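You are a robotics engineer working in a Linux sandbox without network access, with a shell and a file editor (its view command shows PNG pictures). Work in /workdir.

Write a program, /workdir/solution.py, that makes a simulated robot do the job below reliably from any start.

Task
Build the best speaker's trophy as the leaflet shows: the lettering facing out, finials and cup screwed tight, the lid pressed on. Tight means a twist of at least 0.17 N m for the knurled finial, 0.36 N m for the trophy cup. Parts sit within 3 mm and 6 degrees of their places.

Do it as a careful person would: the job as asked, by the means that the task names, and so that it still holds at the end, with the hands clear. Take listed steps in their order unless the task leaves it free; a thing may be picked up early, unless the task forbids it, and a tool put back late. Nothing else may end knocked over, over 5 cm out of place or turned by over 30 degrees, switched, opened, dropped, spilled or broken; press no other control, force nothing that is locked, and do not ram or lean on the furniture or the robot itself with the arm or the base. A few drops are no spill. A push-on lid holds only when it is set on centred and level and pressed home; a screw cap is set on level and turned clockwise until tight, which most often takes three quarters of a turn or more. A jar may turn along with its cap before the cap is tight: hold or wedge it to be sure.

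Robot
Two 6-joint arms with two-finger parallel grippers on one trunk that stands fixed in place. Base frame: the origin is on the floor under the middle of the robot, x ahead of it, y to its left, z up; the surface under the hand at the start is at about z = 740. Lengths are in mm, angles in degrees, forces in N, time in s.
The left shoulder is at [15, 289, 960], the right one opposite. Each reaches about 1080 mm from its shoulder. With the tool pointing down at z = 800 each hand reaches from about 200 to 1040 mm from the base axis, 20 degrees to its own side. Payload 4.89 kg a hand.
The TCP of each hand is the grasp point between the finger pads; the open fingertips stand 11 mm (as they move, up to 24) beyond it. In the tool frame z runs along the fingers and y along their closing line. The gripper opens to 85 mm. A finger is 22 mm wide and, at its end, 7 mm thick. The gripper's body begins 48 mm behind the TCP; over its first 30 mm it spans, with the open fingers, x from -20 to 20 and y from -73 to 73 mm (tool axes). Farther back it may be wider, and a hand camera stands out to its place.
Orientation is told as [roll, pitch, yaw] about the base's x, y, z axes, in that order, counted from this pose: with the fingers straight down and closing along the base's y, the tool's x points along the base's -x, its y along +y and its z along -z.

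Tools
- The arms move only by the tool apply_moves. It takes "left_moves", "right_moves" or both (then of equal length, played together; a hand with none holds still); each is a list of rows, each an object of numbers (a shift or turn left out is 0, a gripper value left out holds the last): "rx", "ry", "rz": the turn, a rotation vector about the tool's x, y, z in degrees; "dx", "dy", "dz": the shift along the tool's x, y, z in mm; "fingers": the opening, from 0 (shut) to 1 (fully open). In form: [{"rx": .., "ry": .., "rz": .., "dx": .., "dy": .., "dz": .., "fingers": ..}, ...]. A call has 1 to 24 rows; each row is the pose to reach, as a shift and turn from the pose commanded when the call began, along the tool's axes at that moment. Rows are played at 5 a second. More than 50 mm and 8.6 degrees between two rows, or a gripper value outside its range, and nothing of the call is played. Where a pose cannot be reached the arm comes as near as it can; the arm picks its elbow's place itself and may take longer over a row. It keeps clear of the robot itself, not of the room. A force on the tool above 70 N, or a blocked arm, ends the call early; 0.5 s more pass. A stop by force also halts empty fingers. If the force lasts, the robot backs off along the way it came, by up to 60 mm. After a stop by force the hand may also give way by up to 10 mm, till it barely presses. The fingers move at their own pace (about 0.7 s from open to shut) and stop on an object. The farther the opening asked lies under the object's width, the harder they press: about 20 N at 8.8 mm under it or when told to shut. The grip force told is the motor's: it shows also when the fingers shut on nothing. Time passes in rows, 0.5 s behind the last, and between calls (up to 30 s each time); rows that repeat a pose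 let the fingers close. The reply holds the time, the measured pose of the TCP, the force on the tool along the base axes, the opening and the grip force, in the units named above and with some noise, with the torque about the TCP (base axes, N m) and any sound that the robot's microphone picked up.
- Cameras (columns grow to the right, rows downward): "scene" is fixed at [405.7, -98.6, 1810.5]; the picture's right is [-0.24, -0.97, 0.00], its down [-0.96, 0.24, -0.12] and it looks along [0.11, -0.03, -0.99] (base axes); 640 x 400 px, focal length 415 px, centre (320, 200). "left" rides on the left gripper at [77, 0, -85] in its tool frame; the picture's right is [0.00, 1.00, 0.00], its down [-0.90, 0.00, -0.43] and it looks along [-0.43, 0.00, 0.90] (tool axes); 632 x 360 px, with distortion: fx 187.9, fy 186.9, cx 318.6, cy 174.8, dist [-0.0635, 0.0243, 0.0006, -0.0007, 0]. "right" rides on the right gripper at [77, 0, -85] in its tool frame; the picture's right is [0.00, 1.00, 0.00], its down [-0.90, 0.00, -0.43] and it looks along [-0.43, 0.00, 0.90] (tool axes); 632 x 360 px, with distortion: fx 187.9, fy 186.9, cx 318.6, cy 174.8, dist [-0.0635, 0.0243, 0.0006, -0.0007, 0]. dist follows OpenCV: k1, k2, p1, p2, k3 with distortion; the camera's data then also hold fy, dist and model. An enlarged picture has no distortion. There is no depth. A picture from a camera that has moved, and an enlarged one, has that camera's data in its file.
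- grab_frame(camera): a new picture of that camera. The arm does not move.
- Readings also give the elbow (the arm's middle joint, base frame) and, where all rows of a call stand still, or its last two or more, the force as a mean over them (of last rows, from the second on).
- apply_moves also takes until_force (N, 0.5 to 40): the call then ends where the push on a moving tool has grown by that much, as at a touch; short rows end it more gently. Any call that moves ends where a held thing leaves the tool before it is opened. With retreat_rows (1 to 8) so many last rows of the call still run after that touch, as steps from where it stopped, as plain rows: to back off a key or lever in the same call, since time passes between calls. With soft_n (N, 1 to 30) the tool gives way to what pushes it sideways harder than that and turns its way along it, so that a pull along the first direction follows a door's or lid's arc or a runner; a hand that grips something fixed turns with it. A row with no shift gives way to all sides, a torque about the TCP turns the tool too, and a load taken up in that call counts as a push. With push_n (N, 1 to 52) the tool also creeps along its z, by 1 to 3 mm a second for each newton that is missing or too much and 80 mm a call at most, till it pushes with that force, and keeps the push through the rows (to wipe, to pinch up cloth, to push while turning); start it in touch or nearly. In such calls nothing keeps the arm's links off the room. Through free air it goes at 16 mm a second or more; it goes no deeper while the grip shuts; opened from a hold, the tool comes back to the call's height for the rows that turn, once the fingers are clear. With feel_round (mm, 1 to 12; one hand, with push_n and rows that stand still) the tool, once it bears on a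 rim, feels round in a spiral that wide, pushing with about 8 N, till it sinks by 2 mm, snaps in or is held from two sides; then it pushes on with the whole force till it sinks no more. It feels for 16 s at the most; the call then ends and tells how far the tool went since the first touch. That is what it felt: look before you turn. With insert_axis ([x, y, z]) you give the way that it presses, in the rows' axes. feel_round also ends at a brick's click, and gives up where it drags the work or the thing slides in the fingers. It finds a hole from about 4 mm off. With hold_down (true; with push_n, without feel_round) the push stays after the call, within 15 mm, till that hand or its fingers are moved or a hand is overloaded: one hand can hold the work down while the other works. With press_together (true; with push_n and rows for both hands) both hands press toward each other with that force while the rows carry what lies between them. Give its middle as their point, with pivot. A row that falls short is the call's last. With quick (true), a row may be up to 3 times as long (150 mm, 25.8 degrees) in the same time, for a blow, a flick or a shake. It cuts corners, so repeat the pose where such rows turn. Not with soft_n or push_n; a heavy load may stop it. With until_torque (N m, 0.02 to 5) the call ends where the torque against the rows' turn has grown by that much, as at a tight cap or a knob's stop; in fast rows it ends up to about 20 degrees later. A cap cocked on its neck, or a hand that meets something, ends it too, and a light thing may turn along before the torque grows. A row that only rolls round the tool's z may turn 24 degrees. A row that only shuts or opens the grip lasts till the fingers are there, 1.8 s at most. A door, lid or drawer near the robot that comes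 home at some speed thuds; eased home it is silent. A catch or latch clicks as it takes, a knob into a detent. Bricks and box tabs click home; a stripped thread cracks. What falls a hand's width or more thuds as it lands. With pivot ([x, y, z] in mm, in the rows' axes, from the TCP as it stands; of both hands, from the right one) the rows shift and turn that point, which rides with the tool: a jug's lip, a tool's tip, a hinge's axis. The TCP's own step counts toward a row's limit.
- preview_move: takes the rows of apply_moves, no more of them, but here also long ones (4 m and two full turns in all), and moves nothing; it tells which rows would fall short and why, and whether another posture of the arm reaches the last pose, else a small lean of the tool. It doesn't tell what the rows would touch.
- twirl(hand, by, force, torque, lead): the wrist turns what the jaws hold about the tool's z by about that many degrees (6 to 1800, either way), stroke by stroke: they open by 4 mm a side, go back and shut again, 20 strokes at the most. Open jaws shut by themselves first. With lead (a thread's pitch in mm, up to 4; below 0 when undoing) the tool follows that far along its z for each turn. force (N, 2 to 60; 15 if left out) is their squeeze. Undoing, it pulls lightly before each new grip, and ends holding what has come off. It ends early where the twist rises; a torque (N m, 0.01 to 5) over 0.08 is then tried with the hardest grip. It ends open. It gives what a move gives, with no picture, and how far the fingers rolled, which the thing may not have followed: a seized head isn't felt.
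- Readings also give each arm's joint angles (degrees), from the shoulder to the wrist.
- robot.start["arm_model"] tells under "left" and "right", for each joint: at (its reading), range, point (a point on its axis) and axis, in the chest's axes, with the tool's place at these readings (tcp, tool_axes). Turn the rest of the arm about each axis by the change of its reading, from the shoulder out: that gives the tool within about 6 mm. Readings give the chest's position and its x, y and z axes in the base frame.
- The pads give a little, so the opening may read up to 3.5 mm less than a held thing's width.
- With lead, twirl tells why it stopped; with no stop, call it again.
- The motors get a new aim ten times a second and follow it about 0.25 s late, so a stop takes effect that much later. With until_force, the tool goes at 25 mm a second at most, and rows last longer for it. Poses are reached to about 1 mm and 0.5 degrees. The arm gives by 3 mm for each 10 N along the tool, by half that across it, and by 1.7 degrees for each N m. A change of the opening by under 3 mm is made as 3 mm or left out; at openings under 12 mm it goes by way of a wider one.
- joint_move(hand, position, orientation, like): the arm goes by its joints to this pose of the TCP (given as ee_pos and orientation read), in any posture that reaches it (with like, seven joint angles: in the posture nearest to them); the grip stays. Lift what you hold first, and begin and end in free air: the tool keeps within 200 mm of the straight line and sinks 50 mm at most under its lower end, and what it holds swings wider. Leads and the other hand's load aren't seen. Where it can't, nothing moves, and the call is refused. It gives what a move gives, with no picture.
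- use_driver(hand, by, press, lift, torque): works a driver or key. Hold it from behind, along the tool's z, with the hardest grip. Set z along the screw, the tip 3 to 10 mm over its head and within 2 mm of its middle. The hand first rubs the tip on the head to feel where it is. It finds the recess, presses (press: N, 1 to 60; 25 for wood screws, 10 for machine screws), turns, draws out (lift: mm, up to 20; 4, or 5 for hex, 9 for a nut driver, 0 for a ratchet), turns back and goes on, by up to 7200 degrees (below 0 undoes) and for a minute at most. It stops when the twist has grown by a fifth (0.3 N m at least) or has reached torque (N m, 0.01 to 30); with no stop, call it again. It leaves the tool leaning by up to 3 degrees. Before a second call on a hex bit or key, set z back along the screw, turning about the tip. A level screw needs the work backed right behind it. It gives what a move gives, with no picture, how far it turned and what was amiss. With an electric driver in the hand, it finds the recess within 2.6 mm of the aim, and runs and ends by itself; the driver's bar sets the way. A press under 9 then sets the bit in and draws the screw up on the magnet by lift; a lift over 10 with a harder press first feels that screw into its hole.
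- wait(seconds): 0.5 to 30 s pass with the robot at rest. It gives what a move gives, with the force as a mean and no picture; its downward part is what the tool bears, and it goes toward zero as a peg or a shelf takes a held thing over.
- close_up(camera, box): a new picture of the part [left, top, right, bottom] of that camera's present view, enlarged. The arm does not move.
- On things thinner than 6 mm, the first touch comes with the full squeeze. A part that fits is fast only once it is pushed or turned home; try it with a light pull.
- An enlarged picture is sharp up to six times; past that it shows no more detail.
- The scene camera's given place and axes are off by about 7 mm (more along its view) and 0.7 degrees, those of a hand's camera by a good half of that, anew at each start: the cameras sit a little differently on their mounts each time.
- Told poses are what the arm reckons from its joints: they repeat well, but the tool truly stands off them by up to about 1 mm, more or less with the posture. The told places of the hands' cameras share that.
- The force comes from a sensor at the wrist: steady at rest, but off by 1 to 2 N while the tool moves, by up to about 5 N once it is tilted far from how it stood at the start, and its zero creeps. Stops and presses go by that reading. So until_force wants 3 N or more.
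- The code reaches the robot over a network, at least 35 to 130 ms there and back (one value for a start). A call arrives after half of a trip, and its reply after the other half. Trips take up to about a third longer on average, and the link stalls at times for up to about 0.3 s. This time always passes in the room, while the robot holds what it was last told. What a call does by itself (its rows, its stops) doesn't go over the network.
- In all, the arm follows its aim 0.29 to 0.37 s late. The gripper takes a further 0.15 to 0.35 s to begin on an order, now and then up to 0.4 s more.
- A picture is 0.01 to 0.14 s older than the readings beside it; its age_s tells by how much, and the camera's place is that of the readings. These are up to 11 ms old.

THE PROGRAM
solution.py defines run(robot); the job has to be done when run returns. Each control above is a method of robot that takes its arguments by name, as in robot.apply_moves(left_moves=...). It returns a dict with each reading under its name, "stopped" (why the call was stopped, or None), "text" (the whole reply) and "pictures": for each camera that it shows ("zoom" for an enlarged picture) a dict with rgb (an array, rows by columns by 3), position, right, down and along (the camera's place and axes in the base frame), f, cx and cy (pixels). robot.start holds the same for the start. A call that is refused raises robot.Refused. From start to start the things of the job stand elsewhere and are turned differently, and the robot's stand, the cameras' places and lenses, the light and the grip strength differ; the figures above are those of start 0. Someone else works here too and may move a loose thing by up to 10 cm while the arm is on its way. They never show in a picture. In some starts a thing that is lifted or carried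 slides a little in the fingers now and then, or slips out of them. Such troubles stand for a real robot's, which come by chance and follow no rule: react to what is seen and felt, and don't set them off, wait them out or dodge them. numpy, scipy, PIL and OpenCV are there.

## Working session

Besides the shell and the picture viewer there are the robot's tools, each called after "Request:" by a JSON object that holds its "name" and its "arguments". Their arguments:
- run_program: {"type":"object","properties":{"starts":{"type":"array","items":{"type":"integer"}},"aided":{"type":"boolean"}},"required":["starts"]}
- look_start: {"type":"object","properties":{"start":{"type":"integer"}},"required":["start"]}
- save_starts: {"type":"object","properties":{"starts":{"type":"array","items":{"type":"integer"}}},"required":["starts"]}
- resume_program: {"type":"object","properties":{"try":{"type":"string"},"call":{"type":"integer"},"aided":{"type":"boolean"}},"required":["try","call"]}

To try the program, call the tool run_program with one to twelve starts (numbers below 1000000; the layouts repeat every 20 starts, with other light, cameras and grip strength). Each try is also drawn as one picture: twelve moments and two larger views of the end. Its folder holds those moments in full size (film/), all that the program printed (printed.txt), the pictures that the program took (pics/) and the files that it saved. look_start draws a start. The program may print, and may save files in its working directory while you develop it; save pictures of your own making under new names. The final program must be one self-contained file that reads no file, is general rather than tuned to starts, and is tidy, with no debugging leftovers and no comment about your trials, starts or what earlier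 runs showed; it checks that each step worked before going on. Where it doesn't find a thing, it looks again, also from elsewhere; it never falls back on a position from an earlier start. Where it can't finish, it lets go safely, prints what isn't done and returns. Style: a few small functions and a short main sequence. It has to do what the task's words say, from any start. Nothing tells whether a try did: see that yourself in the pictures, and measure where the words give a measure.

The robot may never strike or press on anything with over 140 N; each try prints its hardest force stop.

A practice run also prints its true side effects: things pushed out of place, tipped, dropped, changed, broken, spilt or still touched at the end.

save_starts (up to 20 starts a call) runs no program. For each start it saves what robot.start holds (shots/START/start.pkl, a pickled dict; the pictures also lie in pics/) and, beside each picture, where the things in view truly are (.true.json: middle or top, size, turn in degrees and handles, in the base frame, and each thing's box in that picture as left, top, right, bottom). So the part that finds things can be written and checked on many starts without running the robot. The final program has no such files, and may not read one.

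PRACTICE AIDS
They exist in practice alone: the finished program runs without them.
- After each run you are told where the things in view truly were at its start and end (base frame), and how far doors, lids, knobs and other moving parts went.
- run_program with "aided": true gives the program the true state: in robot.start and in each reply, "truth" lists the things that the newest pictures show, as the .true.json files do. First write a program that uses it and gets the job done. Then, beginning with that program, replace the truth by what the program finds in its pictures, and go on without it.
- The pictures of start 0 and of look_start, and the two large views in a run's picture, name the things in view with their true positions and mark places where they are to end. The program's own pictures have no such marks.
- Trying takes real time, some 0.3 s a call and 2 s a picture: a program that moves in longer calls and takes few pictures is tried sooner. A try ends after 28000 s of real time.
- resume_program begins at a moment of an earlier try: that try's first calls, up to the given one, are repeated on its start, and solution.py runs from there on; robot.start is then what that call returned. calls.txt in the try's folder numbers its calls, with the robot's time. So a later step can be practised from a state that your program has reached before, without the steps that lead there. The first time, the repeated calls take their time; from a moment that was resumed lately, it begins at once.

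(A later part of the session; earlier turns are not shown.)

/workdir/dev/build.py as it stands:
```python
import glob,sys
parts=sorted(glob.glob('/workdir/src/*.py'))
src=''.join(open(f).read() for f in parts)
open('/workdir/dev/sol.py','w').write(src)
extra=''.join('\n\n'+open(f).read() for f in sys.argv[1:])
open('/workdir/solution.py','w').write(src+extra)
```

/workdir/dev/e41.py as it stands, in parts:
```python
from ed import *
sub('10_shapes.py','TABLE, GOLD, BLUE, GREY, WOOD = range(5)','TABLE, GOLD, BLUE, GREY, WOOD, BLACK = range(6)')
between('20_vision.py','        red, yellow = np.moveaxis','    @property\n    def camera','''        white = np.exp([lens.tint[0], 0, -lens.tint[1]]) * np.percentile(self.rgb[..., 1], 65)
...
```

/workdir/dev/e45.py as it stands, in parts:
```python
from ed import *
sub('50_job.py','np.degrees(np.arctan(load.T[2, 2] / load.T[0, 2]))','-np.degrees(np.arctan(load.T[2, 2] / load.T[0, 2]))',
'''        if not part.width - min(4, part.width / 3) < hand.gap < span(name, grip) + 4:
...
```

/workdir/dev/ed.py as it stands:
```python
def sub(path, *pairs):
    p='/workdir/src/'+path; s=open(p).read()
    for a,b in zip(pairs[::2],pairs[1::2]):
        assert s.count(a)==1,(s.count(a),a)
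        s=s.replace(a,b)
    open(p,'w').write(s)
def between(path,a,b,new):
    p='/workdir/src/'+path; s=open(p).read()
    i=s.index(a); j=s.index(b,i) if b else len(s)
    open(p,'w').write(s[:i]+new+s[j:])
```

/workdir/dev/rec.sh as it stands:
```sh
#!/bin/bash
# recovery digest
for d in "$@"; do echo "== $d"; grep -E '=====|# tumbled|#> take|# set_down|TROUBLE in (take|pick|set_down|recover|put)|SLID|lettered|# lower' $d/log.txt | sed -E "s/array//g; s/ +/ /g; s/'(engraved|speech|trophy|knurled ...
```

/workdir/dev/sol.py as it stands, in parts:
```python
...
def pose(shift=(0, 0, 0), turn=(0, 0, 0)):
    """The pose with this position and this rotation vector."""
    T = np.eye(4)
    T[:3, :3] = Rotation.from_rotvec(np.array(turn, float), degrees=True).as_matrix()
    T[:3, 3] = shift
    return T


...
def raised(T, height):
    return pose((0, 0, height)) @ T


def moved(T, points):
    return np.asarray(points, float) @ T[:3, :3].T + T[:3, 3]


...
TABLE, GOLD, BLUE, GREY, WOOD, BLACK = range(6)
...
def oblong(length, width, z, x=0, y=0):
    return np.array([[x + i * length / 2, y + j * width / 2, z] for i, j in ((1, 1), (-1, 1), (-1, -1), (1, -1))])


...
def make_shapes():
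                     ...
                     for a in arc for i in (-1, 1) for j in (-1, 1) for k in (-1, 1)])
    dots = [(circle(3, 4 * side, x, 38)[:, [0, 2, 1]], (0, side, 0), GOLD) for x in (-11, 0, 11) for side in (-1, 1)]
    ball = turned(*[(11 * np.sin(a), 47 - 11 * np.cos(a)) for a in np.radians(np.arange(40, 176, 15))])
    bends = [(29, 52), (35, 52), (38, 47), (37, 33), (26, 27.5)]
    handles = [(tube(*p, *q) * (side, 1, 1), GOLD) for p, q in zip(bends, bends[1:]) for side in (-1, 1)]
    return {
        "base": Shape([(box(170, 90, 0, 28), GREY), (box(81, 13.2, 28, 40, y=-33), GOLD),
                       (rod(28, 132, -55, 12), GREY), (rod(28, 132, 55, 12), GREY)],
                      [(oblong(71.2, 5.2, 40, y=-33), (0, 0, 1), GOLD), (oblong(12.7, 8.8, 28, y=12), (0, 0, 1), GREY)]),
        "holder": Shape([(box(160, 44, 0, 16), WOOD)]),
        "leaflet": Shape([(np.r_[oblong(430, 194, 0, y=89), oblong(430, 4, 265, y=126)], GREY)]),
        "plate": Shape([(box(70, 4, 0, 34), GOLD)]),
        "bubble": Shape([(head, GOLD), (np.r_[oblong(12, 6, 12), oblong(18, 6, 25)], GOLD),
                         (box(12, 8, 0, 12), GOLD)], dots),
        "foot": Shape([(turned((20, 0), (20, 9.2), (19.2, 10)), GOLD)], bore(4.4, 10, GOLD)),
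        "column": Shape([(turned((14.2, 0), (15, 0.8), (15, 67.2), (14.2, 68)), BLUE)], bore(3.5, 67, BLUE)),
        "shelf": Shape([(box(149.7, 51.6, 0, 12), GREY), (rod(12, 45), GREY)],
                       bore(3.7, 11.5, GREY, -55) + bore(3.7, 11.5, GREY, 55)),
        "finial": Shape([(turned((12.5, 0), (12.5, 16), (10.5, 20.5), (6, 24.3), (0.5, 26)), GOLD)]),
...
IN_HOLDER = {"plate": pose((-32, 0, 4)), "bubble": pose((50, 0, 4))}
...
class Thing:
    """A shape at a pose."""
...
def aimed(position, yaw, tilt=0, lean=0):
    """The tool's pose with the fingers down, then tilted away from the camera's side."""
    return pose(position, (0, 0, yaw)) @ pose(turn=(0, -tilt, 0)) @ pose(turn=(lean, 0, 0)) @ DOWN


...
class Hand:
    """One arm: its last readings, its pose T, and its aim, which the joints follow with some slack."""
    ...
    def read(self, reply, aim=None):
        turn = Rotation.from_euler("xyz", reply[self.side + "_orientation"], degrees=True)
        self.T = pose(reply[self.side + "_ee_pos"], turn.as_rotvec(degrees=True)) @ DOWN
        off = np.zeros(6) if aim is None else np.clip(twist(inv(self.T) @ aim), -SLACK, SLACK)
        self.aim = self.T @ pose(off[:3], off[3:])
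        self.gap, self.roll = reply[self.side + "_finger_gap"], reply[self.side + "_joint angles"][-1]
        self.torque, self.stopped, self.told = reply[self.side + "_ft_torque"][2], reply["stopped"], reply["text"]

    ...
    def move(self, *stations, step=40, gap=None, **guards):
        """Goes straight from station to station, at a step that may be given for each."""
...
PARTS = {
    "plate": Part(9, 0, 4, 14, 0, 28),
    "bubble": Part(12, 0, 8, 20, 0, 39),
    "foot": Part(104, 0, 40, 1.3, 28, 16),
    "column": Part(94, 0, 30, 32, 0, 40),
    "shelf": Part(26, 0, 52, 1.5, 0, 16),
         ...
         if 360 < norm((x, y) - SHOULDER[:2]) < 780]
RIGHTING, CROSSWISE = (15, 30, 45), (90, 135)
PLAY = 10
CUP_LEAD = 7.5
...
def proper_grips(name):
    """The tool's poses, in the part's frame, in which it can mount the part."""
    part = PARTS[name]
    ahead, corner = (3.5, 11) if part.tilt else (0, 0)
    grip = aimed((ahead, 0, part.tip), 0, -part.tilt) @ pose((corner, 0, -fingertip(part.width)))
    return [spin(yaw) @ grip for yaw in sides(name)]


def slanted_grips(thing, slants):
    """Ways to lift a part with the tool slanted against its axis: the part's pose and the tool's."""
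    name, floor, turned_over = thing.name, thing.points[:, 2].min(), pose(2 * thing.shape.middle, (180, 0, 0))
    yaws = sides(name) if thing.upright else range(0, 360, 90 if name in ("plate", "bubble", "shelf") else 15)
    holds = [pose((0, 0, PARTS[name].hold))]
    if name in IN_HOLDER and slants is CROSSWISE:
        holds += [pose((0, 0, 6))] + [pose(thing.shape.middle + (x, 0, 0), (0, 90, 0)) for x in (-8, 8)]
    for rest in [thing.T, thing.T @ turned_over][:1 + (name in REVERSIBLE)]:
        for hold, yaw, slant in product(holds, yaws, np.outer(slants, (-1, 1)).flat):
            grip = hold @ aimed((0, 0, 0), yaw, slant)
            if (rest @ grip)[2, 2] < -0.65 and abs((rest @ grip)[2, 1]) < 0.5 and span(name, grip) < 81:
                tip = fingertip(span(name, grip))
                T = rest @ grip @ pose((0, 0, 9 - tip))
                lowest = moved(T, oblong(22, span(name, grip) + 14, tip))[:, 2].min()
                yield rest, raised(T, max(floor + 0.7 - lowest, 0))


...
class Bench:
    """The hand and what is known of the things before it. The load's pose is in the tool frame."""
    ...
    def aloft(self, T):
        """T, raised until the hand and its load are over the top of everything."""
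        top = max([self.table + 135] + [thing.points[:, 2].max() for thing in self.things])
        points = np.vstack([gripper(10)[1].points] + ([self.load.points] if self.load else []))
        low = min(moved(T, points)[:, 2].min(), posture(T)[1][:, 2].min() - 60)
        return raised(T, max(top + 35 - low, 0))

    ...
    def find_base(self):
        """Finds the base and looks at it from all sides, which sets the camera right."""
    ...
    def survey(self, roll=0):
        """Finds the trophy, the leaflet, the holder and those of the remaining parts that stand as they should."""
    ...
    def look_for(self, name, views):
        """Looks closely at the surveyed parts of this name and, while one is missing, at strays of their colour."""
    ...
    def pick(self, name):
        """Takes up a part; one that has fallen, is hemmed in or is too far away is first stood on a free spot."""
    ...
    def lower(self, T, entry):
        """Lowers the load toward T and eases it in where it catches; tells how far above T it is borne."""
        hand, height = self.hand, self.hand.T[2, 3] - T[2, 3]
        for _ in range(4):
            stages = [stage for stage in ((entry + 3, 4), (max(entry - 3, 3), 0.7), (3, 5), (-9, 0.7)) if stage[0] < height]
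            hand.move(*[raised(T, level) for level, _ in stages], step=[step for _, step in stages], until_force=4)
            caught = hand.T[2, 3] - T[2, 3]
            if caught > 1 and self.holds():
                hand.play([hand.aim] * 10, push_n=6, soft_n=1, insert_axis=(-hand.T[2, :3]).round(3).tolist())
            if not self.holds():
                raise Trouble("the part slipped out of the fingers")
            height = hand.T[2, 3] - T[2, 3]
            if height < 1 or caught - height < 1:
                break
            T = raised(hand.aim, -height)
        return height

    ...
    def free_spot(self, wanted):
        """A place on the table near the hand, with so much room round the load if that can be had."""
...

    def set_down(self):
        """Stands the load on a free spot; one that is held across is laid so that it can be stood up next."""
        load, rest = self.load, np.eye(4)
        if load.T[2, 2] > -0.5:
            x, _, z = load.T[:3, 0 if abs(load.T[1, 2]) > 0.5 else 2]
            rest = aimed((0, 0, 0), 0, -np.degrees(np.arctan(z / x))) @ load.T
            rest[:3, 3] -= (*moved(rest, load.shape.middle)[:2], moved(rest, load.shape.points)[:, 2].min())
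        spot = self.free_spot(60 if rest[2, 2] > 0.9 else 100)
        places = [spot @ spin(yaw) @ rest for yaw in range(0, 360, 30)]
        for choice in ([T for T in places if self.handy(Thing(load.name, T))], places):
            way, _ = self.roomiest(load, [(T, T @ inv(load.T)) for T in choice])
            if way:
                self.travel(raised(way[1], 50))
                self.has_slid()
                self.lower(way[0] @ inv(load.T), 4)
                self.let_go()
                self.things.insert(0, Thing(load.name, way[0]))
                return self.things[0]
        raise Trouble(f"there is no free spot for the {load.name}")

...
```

```bash
cd /workdir; grep -A12 '===== lid' runs/033_start143/log.txt | cut -c1-170; grep -B3 -A12 'steps farther' runs/033_start143/log.txt | cut -c1-170 | head -30; cd dev; export OMP_NUM_THREADS=1; python - <<'E'
from ed import *
between('50_job.py','    def set_down(self):','        spot = self.free_spot(','''    def set_down(self):
        """Stands the load on a free spot; one that is held across is laid so that it can be stood up next."""
        load = self.load
        x, _, z = load.T[:3, 0 if abs(load.T[1, 2]) > 0.5 else 2]
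        tilt = np.degrees(np.arctan(x / z if load.T[2, 2] < -0.2 else -z / x))
        rest = aimed((0, 0, 0), 0, np.clip(tilt, -48, 48)) @ load.T
        rest[:3, 3] -= (*moved(rest, load.shape.middle)[:2], moved(rest, load.shape.points)[:, 2].min())
''')
sub('50_job.py','''    holds = [pose((0, 0, PARTS[name].hold))]
''','''    holds = [pose((0, 0, PARTS[name].hold))]
    if name == "lid":
        slants += (SELF_RIGHTING,)
''','''RIGHTING, CROSSWISE = (15, 30, 45), (90, 135)
''','''RIGHTING, SELF_RIGHTING, CROSSWISE = (15, 30, 45), 70, (90, 135)
''')
E
cat ../src/*.py > sol.py; python - <<'E'
from sol import *
np.set_printoptions(precision=2,suppress=True)
def rest_of(n,L):
    x,_,z=L[:3,0 if abs(L[1,2])>.5 else 2]
    tilt=np.degrees(np.arctan(x/z if L[2,2]<-.2 else -z/x))
    rest=aimed((0,0,0),0,np.clip(tilt,-48,48))@L
    return rest,tilt
for n in PARTS:
    out=set()
    for g in proper_grips(n): r,t=rest_of(n,inv(g)); out.add(('P',round(t),round(r[2,2],2)))
    for T0 in (pose((500,0,744),(90,0,0)),pose((500,0,740)),pose((500,0,760),(113,0,0))):
        for s in (RIGHTING,CROSSWISE):
            for r,T in slanted_grips(Thing(n,T0),s):
                rr,t=rest_of(n,inv(T)@r); out.add((round(np.degrees(np.arccos(-r[:3,2]@T[:3,2]))),abs(round(t)),abs(round(rr[2,2],2)),)+((abs(round(rr[2,1],2)),) if n in IN_HOLDER else ()))
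    print(n,sorted([tuple(map(lambda v: v if isinstance(v,str) else float(v),o)) for o in out],key=str))
E
grep -n 'lid' ../runs/033_start148/log.txt | head -3; grep -E 'fumbl|let_g' ../runs/033_start148/log.txt | awk '{print $1,$2}' | tr '\n' ' '
```

```text
===== lid (0, 12, 191.5)
  # roomiest room 15.0 [ 334. -269.  782.    0.   -0.    0.]
  #> take ('lid', array([ 334.2, -269.3,  769.7]), 'span 22', 'slant 0')
t1101.1 trave 334.4 -269.6 851.1 0.4 -0.2 -0.2 g38.1/0 F 0.2 0.0 0.7 Q 0.01 0.02 0.02 j3 
  # 159 sight lid 0.86 d [0.4 0.5 0. ] yaw -0.2 rot 0.0
t1102.8 open_ 334.3 -269.6 851.1 0.4 -0.2 -0.2 g32.0/0 F 0.0 -0.2 0.7 Q 0.02 -0.01 0.02 j3 
t1106.9 take 334.8 -269.5 782.6 0.4 -0.2 -0.2 g32.0/0 F 0.0 0.2 0.2 Q -0.03 0.00 0.02 j3 
t1108.5 open_ 334.8 -269.5 782.6 -0.1 -0.2 -0.2 g20.4/20 F 0.2 0.0 0.2 Q -0.01 0.01 0.02 j4 
  # 160 take lid 0.83 d [ 0.  0. -0.] yaw -0.0 rot 0.0
t1110.2 take 334.3 -269.5 802.5 -0.1 -0.2 -0.2 g20.4/21 F 0.4 -0.1 -0.8 Q 0.01 0.07 0.01 j4 
  # pick 
  # roomiest room 15.0 [ 557. -176.  974.   10.    0.    0.]
t1112.2 fumbl 334.6 -269.1 862.0 -0.1 -0.2 -0.2 g20.4/20 F 0.4 0.5 -1.1 Q -0.06 0.06 0.01 j4 
plate [('P', 0.0, 1.0), (0.0, 0.0, 1.0, 0.0), (135.0, 45.0, 0.0, 1.0), (15.0, 15.0, 1.0, 0.0), (30.0, 30.0, 1.0, 0.0), (45.0, 45.0, 1.0, 0.0), (90.0, 0.0, 0.0, 1.0), (90.0, 45.0, 0.0, 1.0)]
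bubble [('P', 0.0, 1.0), (0.0, 0.0, 1.0, 0.0), (135.0, 45.0, 0.0, 1.0), (15.0, 15.0, 1.0, 0.0), (30.0, 30.0, 1.0, 0.0), (45.0, 45.0, 1.0, 0.0), (90.0, 0.0, 0.0, 1.0), (90.0, 45.0, 0.0, 1.0)]
foot [('P', -28.0, 1.0), (135.0, 45.0, 0.0), (15.0, 15.0, 1.0), (30.0, 30.0, 1.0), (45.0, 45.0, 1.0), (90.0, 0.0, 0.0)]
column [('P', 0.0, 1.0), (135.0, 45.0, 0.0), (15.0, 15.0, 1.0), (30.0, 30.0, 1.0), (45.0, 45.0, 1.0), (90.0, 0.0, 0.0)]
shelf [('P', 0.0, 1.0), (15.0, 15.0, 1.0), (30.0, 30.0, 1.0), (45.0, 45.0, 1.0)]
finial [('P', 0.0, 1.0), (135.0, 45.0, 0.0), (15.0, 15.0, 1.0), (30.0, 30.0, 1.0), (45.0, 45.0, 1.0), (90.0, 0.0, 0.0)]
riser [('P', 0.0, 1.0), (135.0, 45.0, 0.0), (15.0, 15.0, 1.0), (30.0, 30.0, 1.0), (45.0, 45.0, 1.0), (90.0, 0.0, 0.0)]
cup [('P', 0.0, 1.0), (135.0, 45.0, 0.0), (15.0, 15.0, 1.0), (30.0, 30.0, 1.0), (45.0, 45.0, 1.0), (90.0, 0.0, 0.0)]
lid [('P', 0.0, 1.0), (135.0, 45.0, 0.0), (15.0, 15.0, 1.0), (30.0, 30.0, 1.0), (45.0, 45.0, 1.0), (70.0, 70.0, 0.93), (90.0, 0.0, 0.0)]
19:  # scores ris0.99* foo0.98* fin0.94* foo0.91* col0.90* fin0.88* she0.86* lid0.82* bas0.76* col0.70* cup0.69* hol0.61* ris0.42 fin0.36 fin0.34 foo0.31 ris0.31
20:  # survey base(551,-167) riser(515,-381) foot(389,-66) finial(544,-305) foot(486,5) column(456,-234) finial(459,-121) shelf(651,79) lid(387,-367) column(402,24) cup(686,-385) holder(692,-157) plate(697,-126) bubble(683,-206) leaflet(860,-129)
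44:  # scores ris0.99* foo0.97* she0.88* fin0.87* fin0.87* col0.87* foo0.86* lid0.82* bas0.75* col0.70* cup0.70* hol0.61* ris0.40 fin0.36 fin0.34
t92.9 fumbl t95.0 fumbl t96.7 fumbl t100.5 let_g t213.4 let_g t330.4 let_g t345.4 fumbl t347.3 fumbl t349.0 fumbl t352.4 let_g t478.6 let_g t527.8 let_g t574.4 let_g t591.2 fumbl t593.1 fumbl t594.8 fumbl t598.6 let_g t699.7 let_g t809.7 let_g t826.2 fumbl t827.9 fumbl t829.6 fumbl t832.9 let_g t960.0 let_g t977.6 fumbl t979.7 fumbl t981.5 fumbl t984.9 let_g t1082.3 let_g t1096.7 fumbl t1098.4 fumbl t1100.1 fumbl t1103.5 let_g t1213.9 let_g t1274.5 let_g t1327.3 let_g t1386.9 let_g t1440.2 let_g t1467.7 let_g t1572.2 let_g t1630.0 let_g t1693.8 let_g t1751.3 let_g t1803.0 let_g t1827.1 let_g t1928.3 let_g t1979.8 let_g t2077.8 let_g 
```

```bash
cd /workdir; grep -A17 '===== lid' runs/033_start143/log.txt | tail -6 | cut -c1-250; grep ' 1103.5 s' runs/033_start148/calls.txt
cat > dev/x13.py <<'E'
def run(robot):
    b = Bench(Hand(robot, 'right')); hand = b.hand
    hand.move(raised(hand.aim, 60))
    b.find_base()
    views = b.survey()
    b.look_for('lid', views)
    b.pick('lid'); print('REGRIPPED'); b.set_down()
    hand.move(raised(b.aloft(hand.aim), 30))
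E
python dev/build.py dev/dbg.py dev/x13.py
```

```text
t1112.2 fumbl 334.6 -269.1 862.0 -0.1 -0.2 -0.2 g20.4/20 F 0.4 0.5 -1.1 Q -0.06 0.06 0.01 j4 
t1113.7 fumbl 334.9 -269.3 862.5 -1.5 15.2 7.2 g20.4/20 F -0.2 -0.1 -0.3 Q 0.04 -0.01 0.06 j-2 
  #> set_down 
  # roomiest room 15.0 [380.  10. 783.  30.  -0.  -0.]
t1118.5 trave 382.0 9.5 831.9 29.7 -0.7 0.2 g20.4/21 F 0.1 0.1 0.0 Q 0.00 0.00 0.03 j9 
  # 161 still lid 0.77 d [0. 0. 0.] yaw 0.0 rot 0.0
514 1103.5 s apply_moves
```

Request:
{"name": "resume_program", "arguments": {"try": "033_start148", "call": 514, "aided": true}}

```text
start 148: the program ran to its end; ended at 1288 s after 77 calls; force stops 0; side effects: none; picture: runs/034_start148/film.png
truly, at the start (base frame, mm): trophy base middle [551.0, -167.0, 806.0], turned 86.0 degrees; engraved plate middle [698.0, -126.0, 761.0], turned -100.0 degrees; speech bubble middle [683.0, -206.0, 771.0], turned -100.0 degrees; column foot middle [389.0, -66.0, 745.0], turned -150.0 degrees; trophy column middle [402.0, 25.0, 774.0], turned 8.0 degrees; column foot middle [486.0, 6.0, 745.0], turned 164.0 degrees; trophy column middle [456.0, -234.0, 774.0], turned 136.0 degrees; marble shelf middle [651.0, 78.0, 762.0], turned -121.0 degrees; short riser middle [515.0, -381.0, 751.0], turned -143.0 degrees; knurled finial middle [459.0, -121.0, 753.0], turned -87.0 degrees; knurled finial middle [544.0, -304.0, 753.0], turned -1.0 degrees; trophy cup middle [686.0, -385.0, 769.0], turned 90.0 degrees; trophy lid middle [387.0, -366.0, 769.0], turned 128.0 degrees; plate holder middle [692.0, -157.0, 748.0], turned -100.0 degrees; leaflet middle [861.0, -130.0, 873.0], turned -90.0 degrees
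truly, at the end (base frame, mm): 
REGRIPPED
```

```bash
cd /workdir; W=130 dev/rec.sh runs/034_start148; python dev/build.py; awk 'length>120{print FILENAME": "FNR": "length}' solution.py; python -m pyflakes solution.py 2>&1 | head; wc -l solution.py; grep -nE '#' solution.py | grep -v -- '----'
```

```text
== runs/034_start148
tumbled 13 lid 0.79 [ 419.7 -182.5 757.6] tilt 113 []
take ('lid', ([ 419.7, -182.5, 757.6]), 'span 22', 'slant 70')
lower -0.2
set_down [ 400.6 -314.57 748.78 26.55 0. 118.27]
tumbled 19 lid 0.83 [ 402.2 -316.5 769.2] tilt 0 []
take ('lid', ([ 402.2, -316.5, 769.2]), 'span 22', 'slant 0')
lower 0.2
set_down [ 410. -320. 740.16 0. -0. 90. ]
solution.py: 170: 121
solution.py: 1045: 124
python3.13: No module named pyflakes
1243 solution.py
727:# A part meets its place `entry` above it and comes to rest `proud` above it until it is screwed or pressed home.
728:# It is held across `width`, with the fingertips at the height `tip` and the tool tilted by `tilt`;
729:# a slanted grip, which only serves to shift it, takes it round the height `hold`.
1139:# A thread takes about so many turns and is tight at the twist `tight`. It is tightened by `step` at a time;
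1140:# for a new grip the fingers go back by `stroke`, opened to `gap`.
```

```bash
cd /workdir/dev; python - <<'E'
from ed import *
sub('10_shapes.py','''                      [(oblong(71.2, 5.2, 40, y=-33), (0, 0, 1), GOLD), (oblong(12.7, 8.8, 28, y=12), (0, 0, 1), GREY)]),
''','''                      [(oblong(71.2, 5.2, 40, y=-33), (0, 0, 1), GOLD),
                       (oblong(12.7, 8.8, 28, y=12), (0, 0, 1), GREY)]),
''')
sub('50_job.py','''            stages = [stage for stage in ((entry + 3, 4), (max(entry - 3, 3), 0.7), (3, 5), (-9, 0.7)) if stage[0] < height]
            hand.move(*[raised(T, level) for level, _ in stages], step=[step for _, step in stages], until_force=4)
''','''            levels, steps = zip(*[(level, step) for level, step in stages if level < height])
            hand.move(*[raised(T, level) for level in levels], step=steps, until_force=4)
''','''        hand, height = self.hand, self.hand.T[2, 3] - T[2, 3]
''','''        hand, height = self.hand, self.hand.T[2, 3] - T[2, 3]
        stages = (entry + 3, 4), (max(entry - 3, 3), 0.7), (3, 5), (-9, 0.7)
''')
E
cd ..; python dev/build.py; python - <<'E'
import ast,re,collections
s=open('/workdir/solution.py').read(); t=ast.parse(s)
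names=collections.Counter(re.findall(r'[A-Za-z_]\w*',s))
for n in ast.walk(t):
    if isinstance(n,(ast.FunctionDef,ast.ClassDef)):
        if names[n.name]<2: print('unused def',n.name)
        if isinstance(n,ast.FunctionDef):
            st={x.id for x in ast.walk(n) if isinstance(x,ast.Name) and isinstance(x.ctx,ast.Store)}|{a.arg for a in n.args.args}
            ld={x.id for x in ast.walk(n) if isinstance(x,ast.Name) and isinstance(x.ctx,ast.Load)}
            if st-ld-{'_','self'}: print(n.name,st-ld-{'_','self'})
for n in t.body:
    if isinstance(n,ast.Assign):
        for x in ast.walk(n.targets[0]):
            if isinstance(x,ast.Name) and names[x.id]<2: print('unused',x.id)
print(max(map(len,s.split('\n'))))
E
cd dev; cat ../src/*.py > sol.py; OMP_NUM_THREADS=1 timeout 500 python dry.py 5 6 19; cp ../solution.py ../keep/plain035.py
```

```text
119
5  pla2/5 bub8/8 foo*/3 foo*/2 col*/10 col*/11 she*/* fin*/5 fin-inf~*(-*)~-inf_* fin*/5 ris*/4 cup*/* lid*/11 t651 j171 d768 leaf35 elb-92 cpu13
6  pla2/5 bub8/8 foo*/2 foo*/2 col*/10 col*/11 she-inf~*(*)~-inf_* she*/* fin*/5 fin*/5 ris5/4 cup*/* lid*/11 t626 j171 d779 leaf16 elb-112 cpu13
19  pla2/5 bub8/8 foo*/2 foo*/3 col*/10 col*/11 she*/* fin*/5 fin*/5 ris-inf~*(-*)~*(-45)_* ris*/4 cup*/* lid*/11 t647 j171 d787 leaf37 elb-107 cpu12
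```

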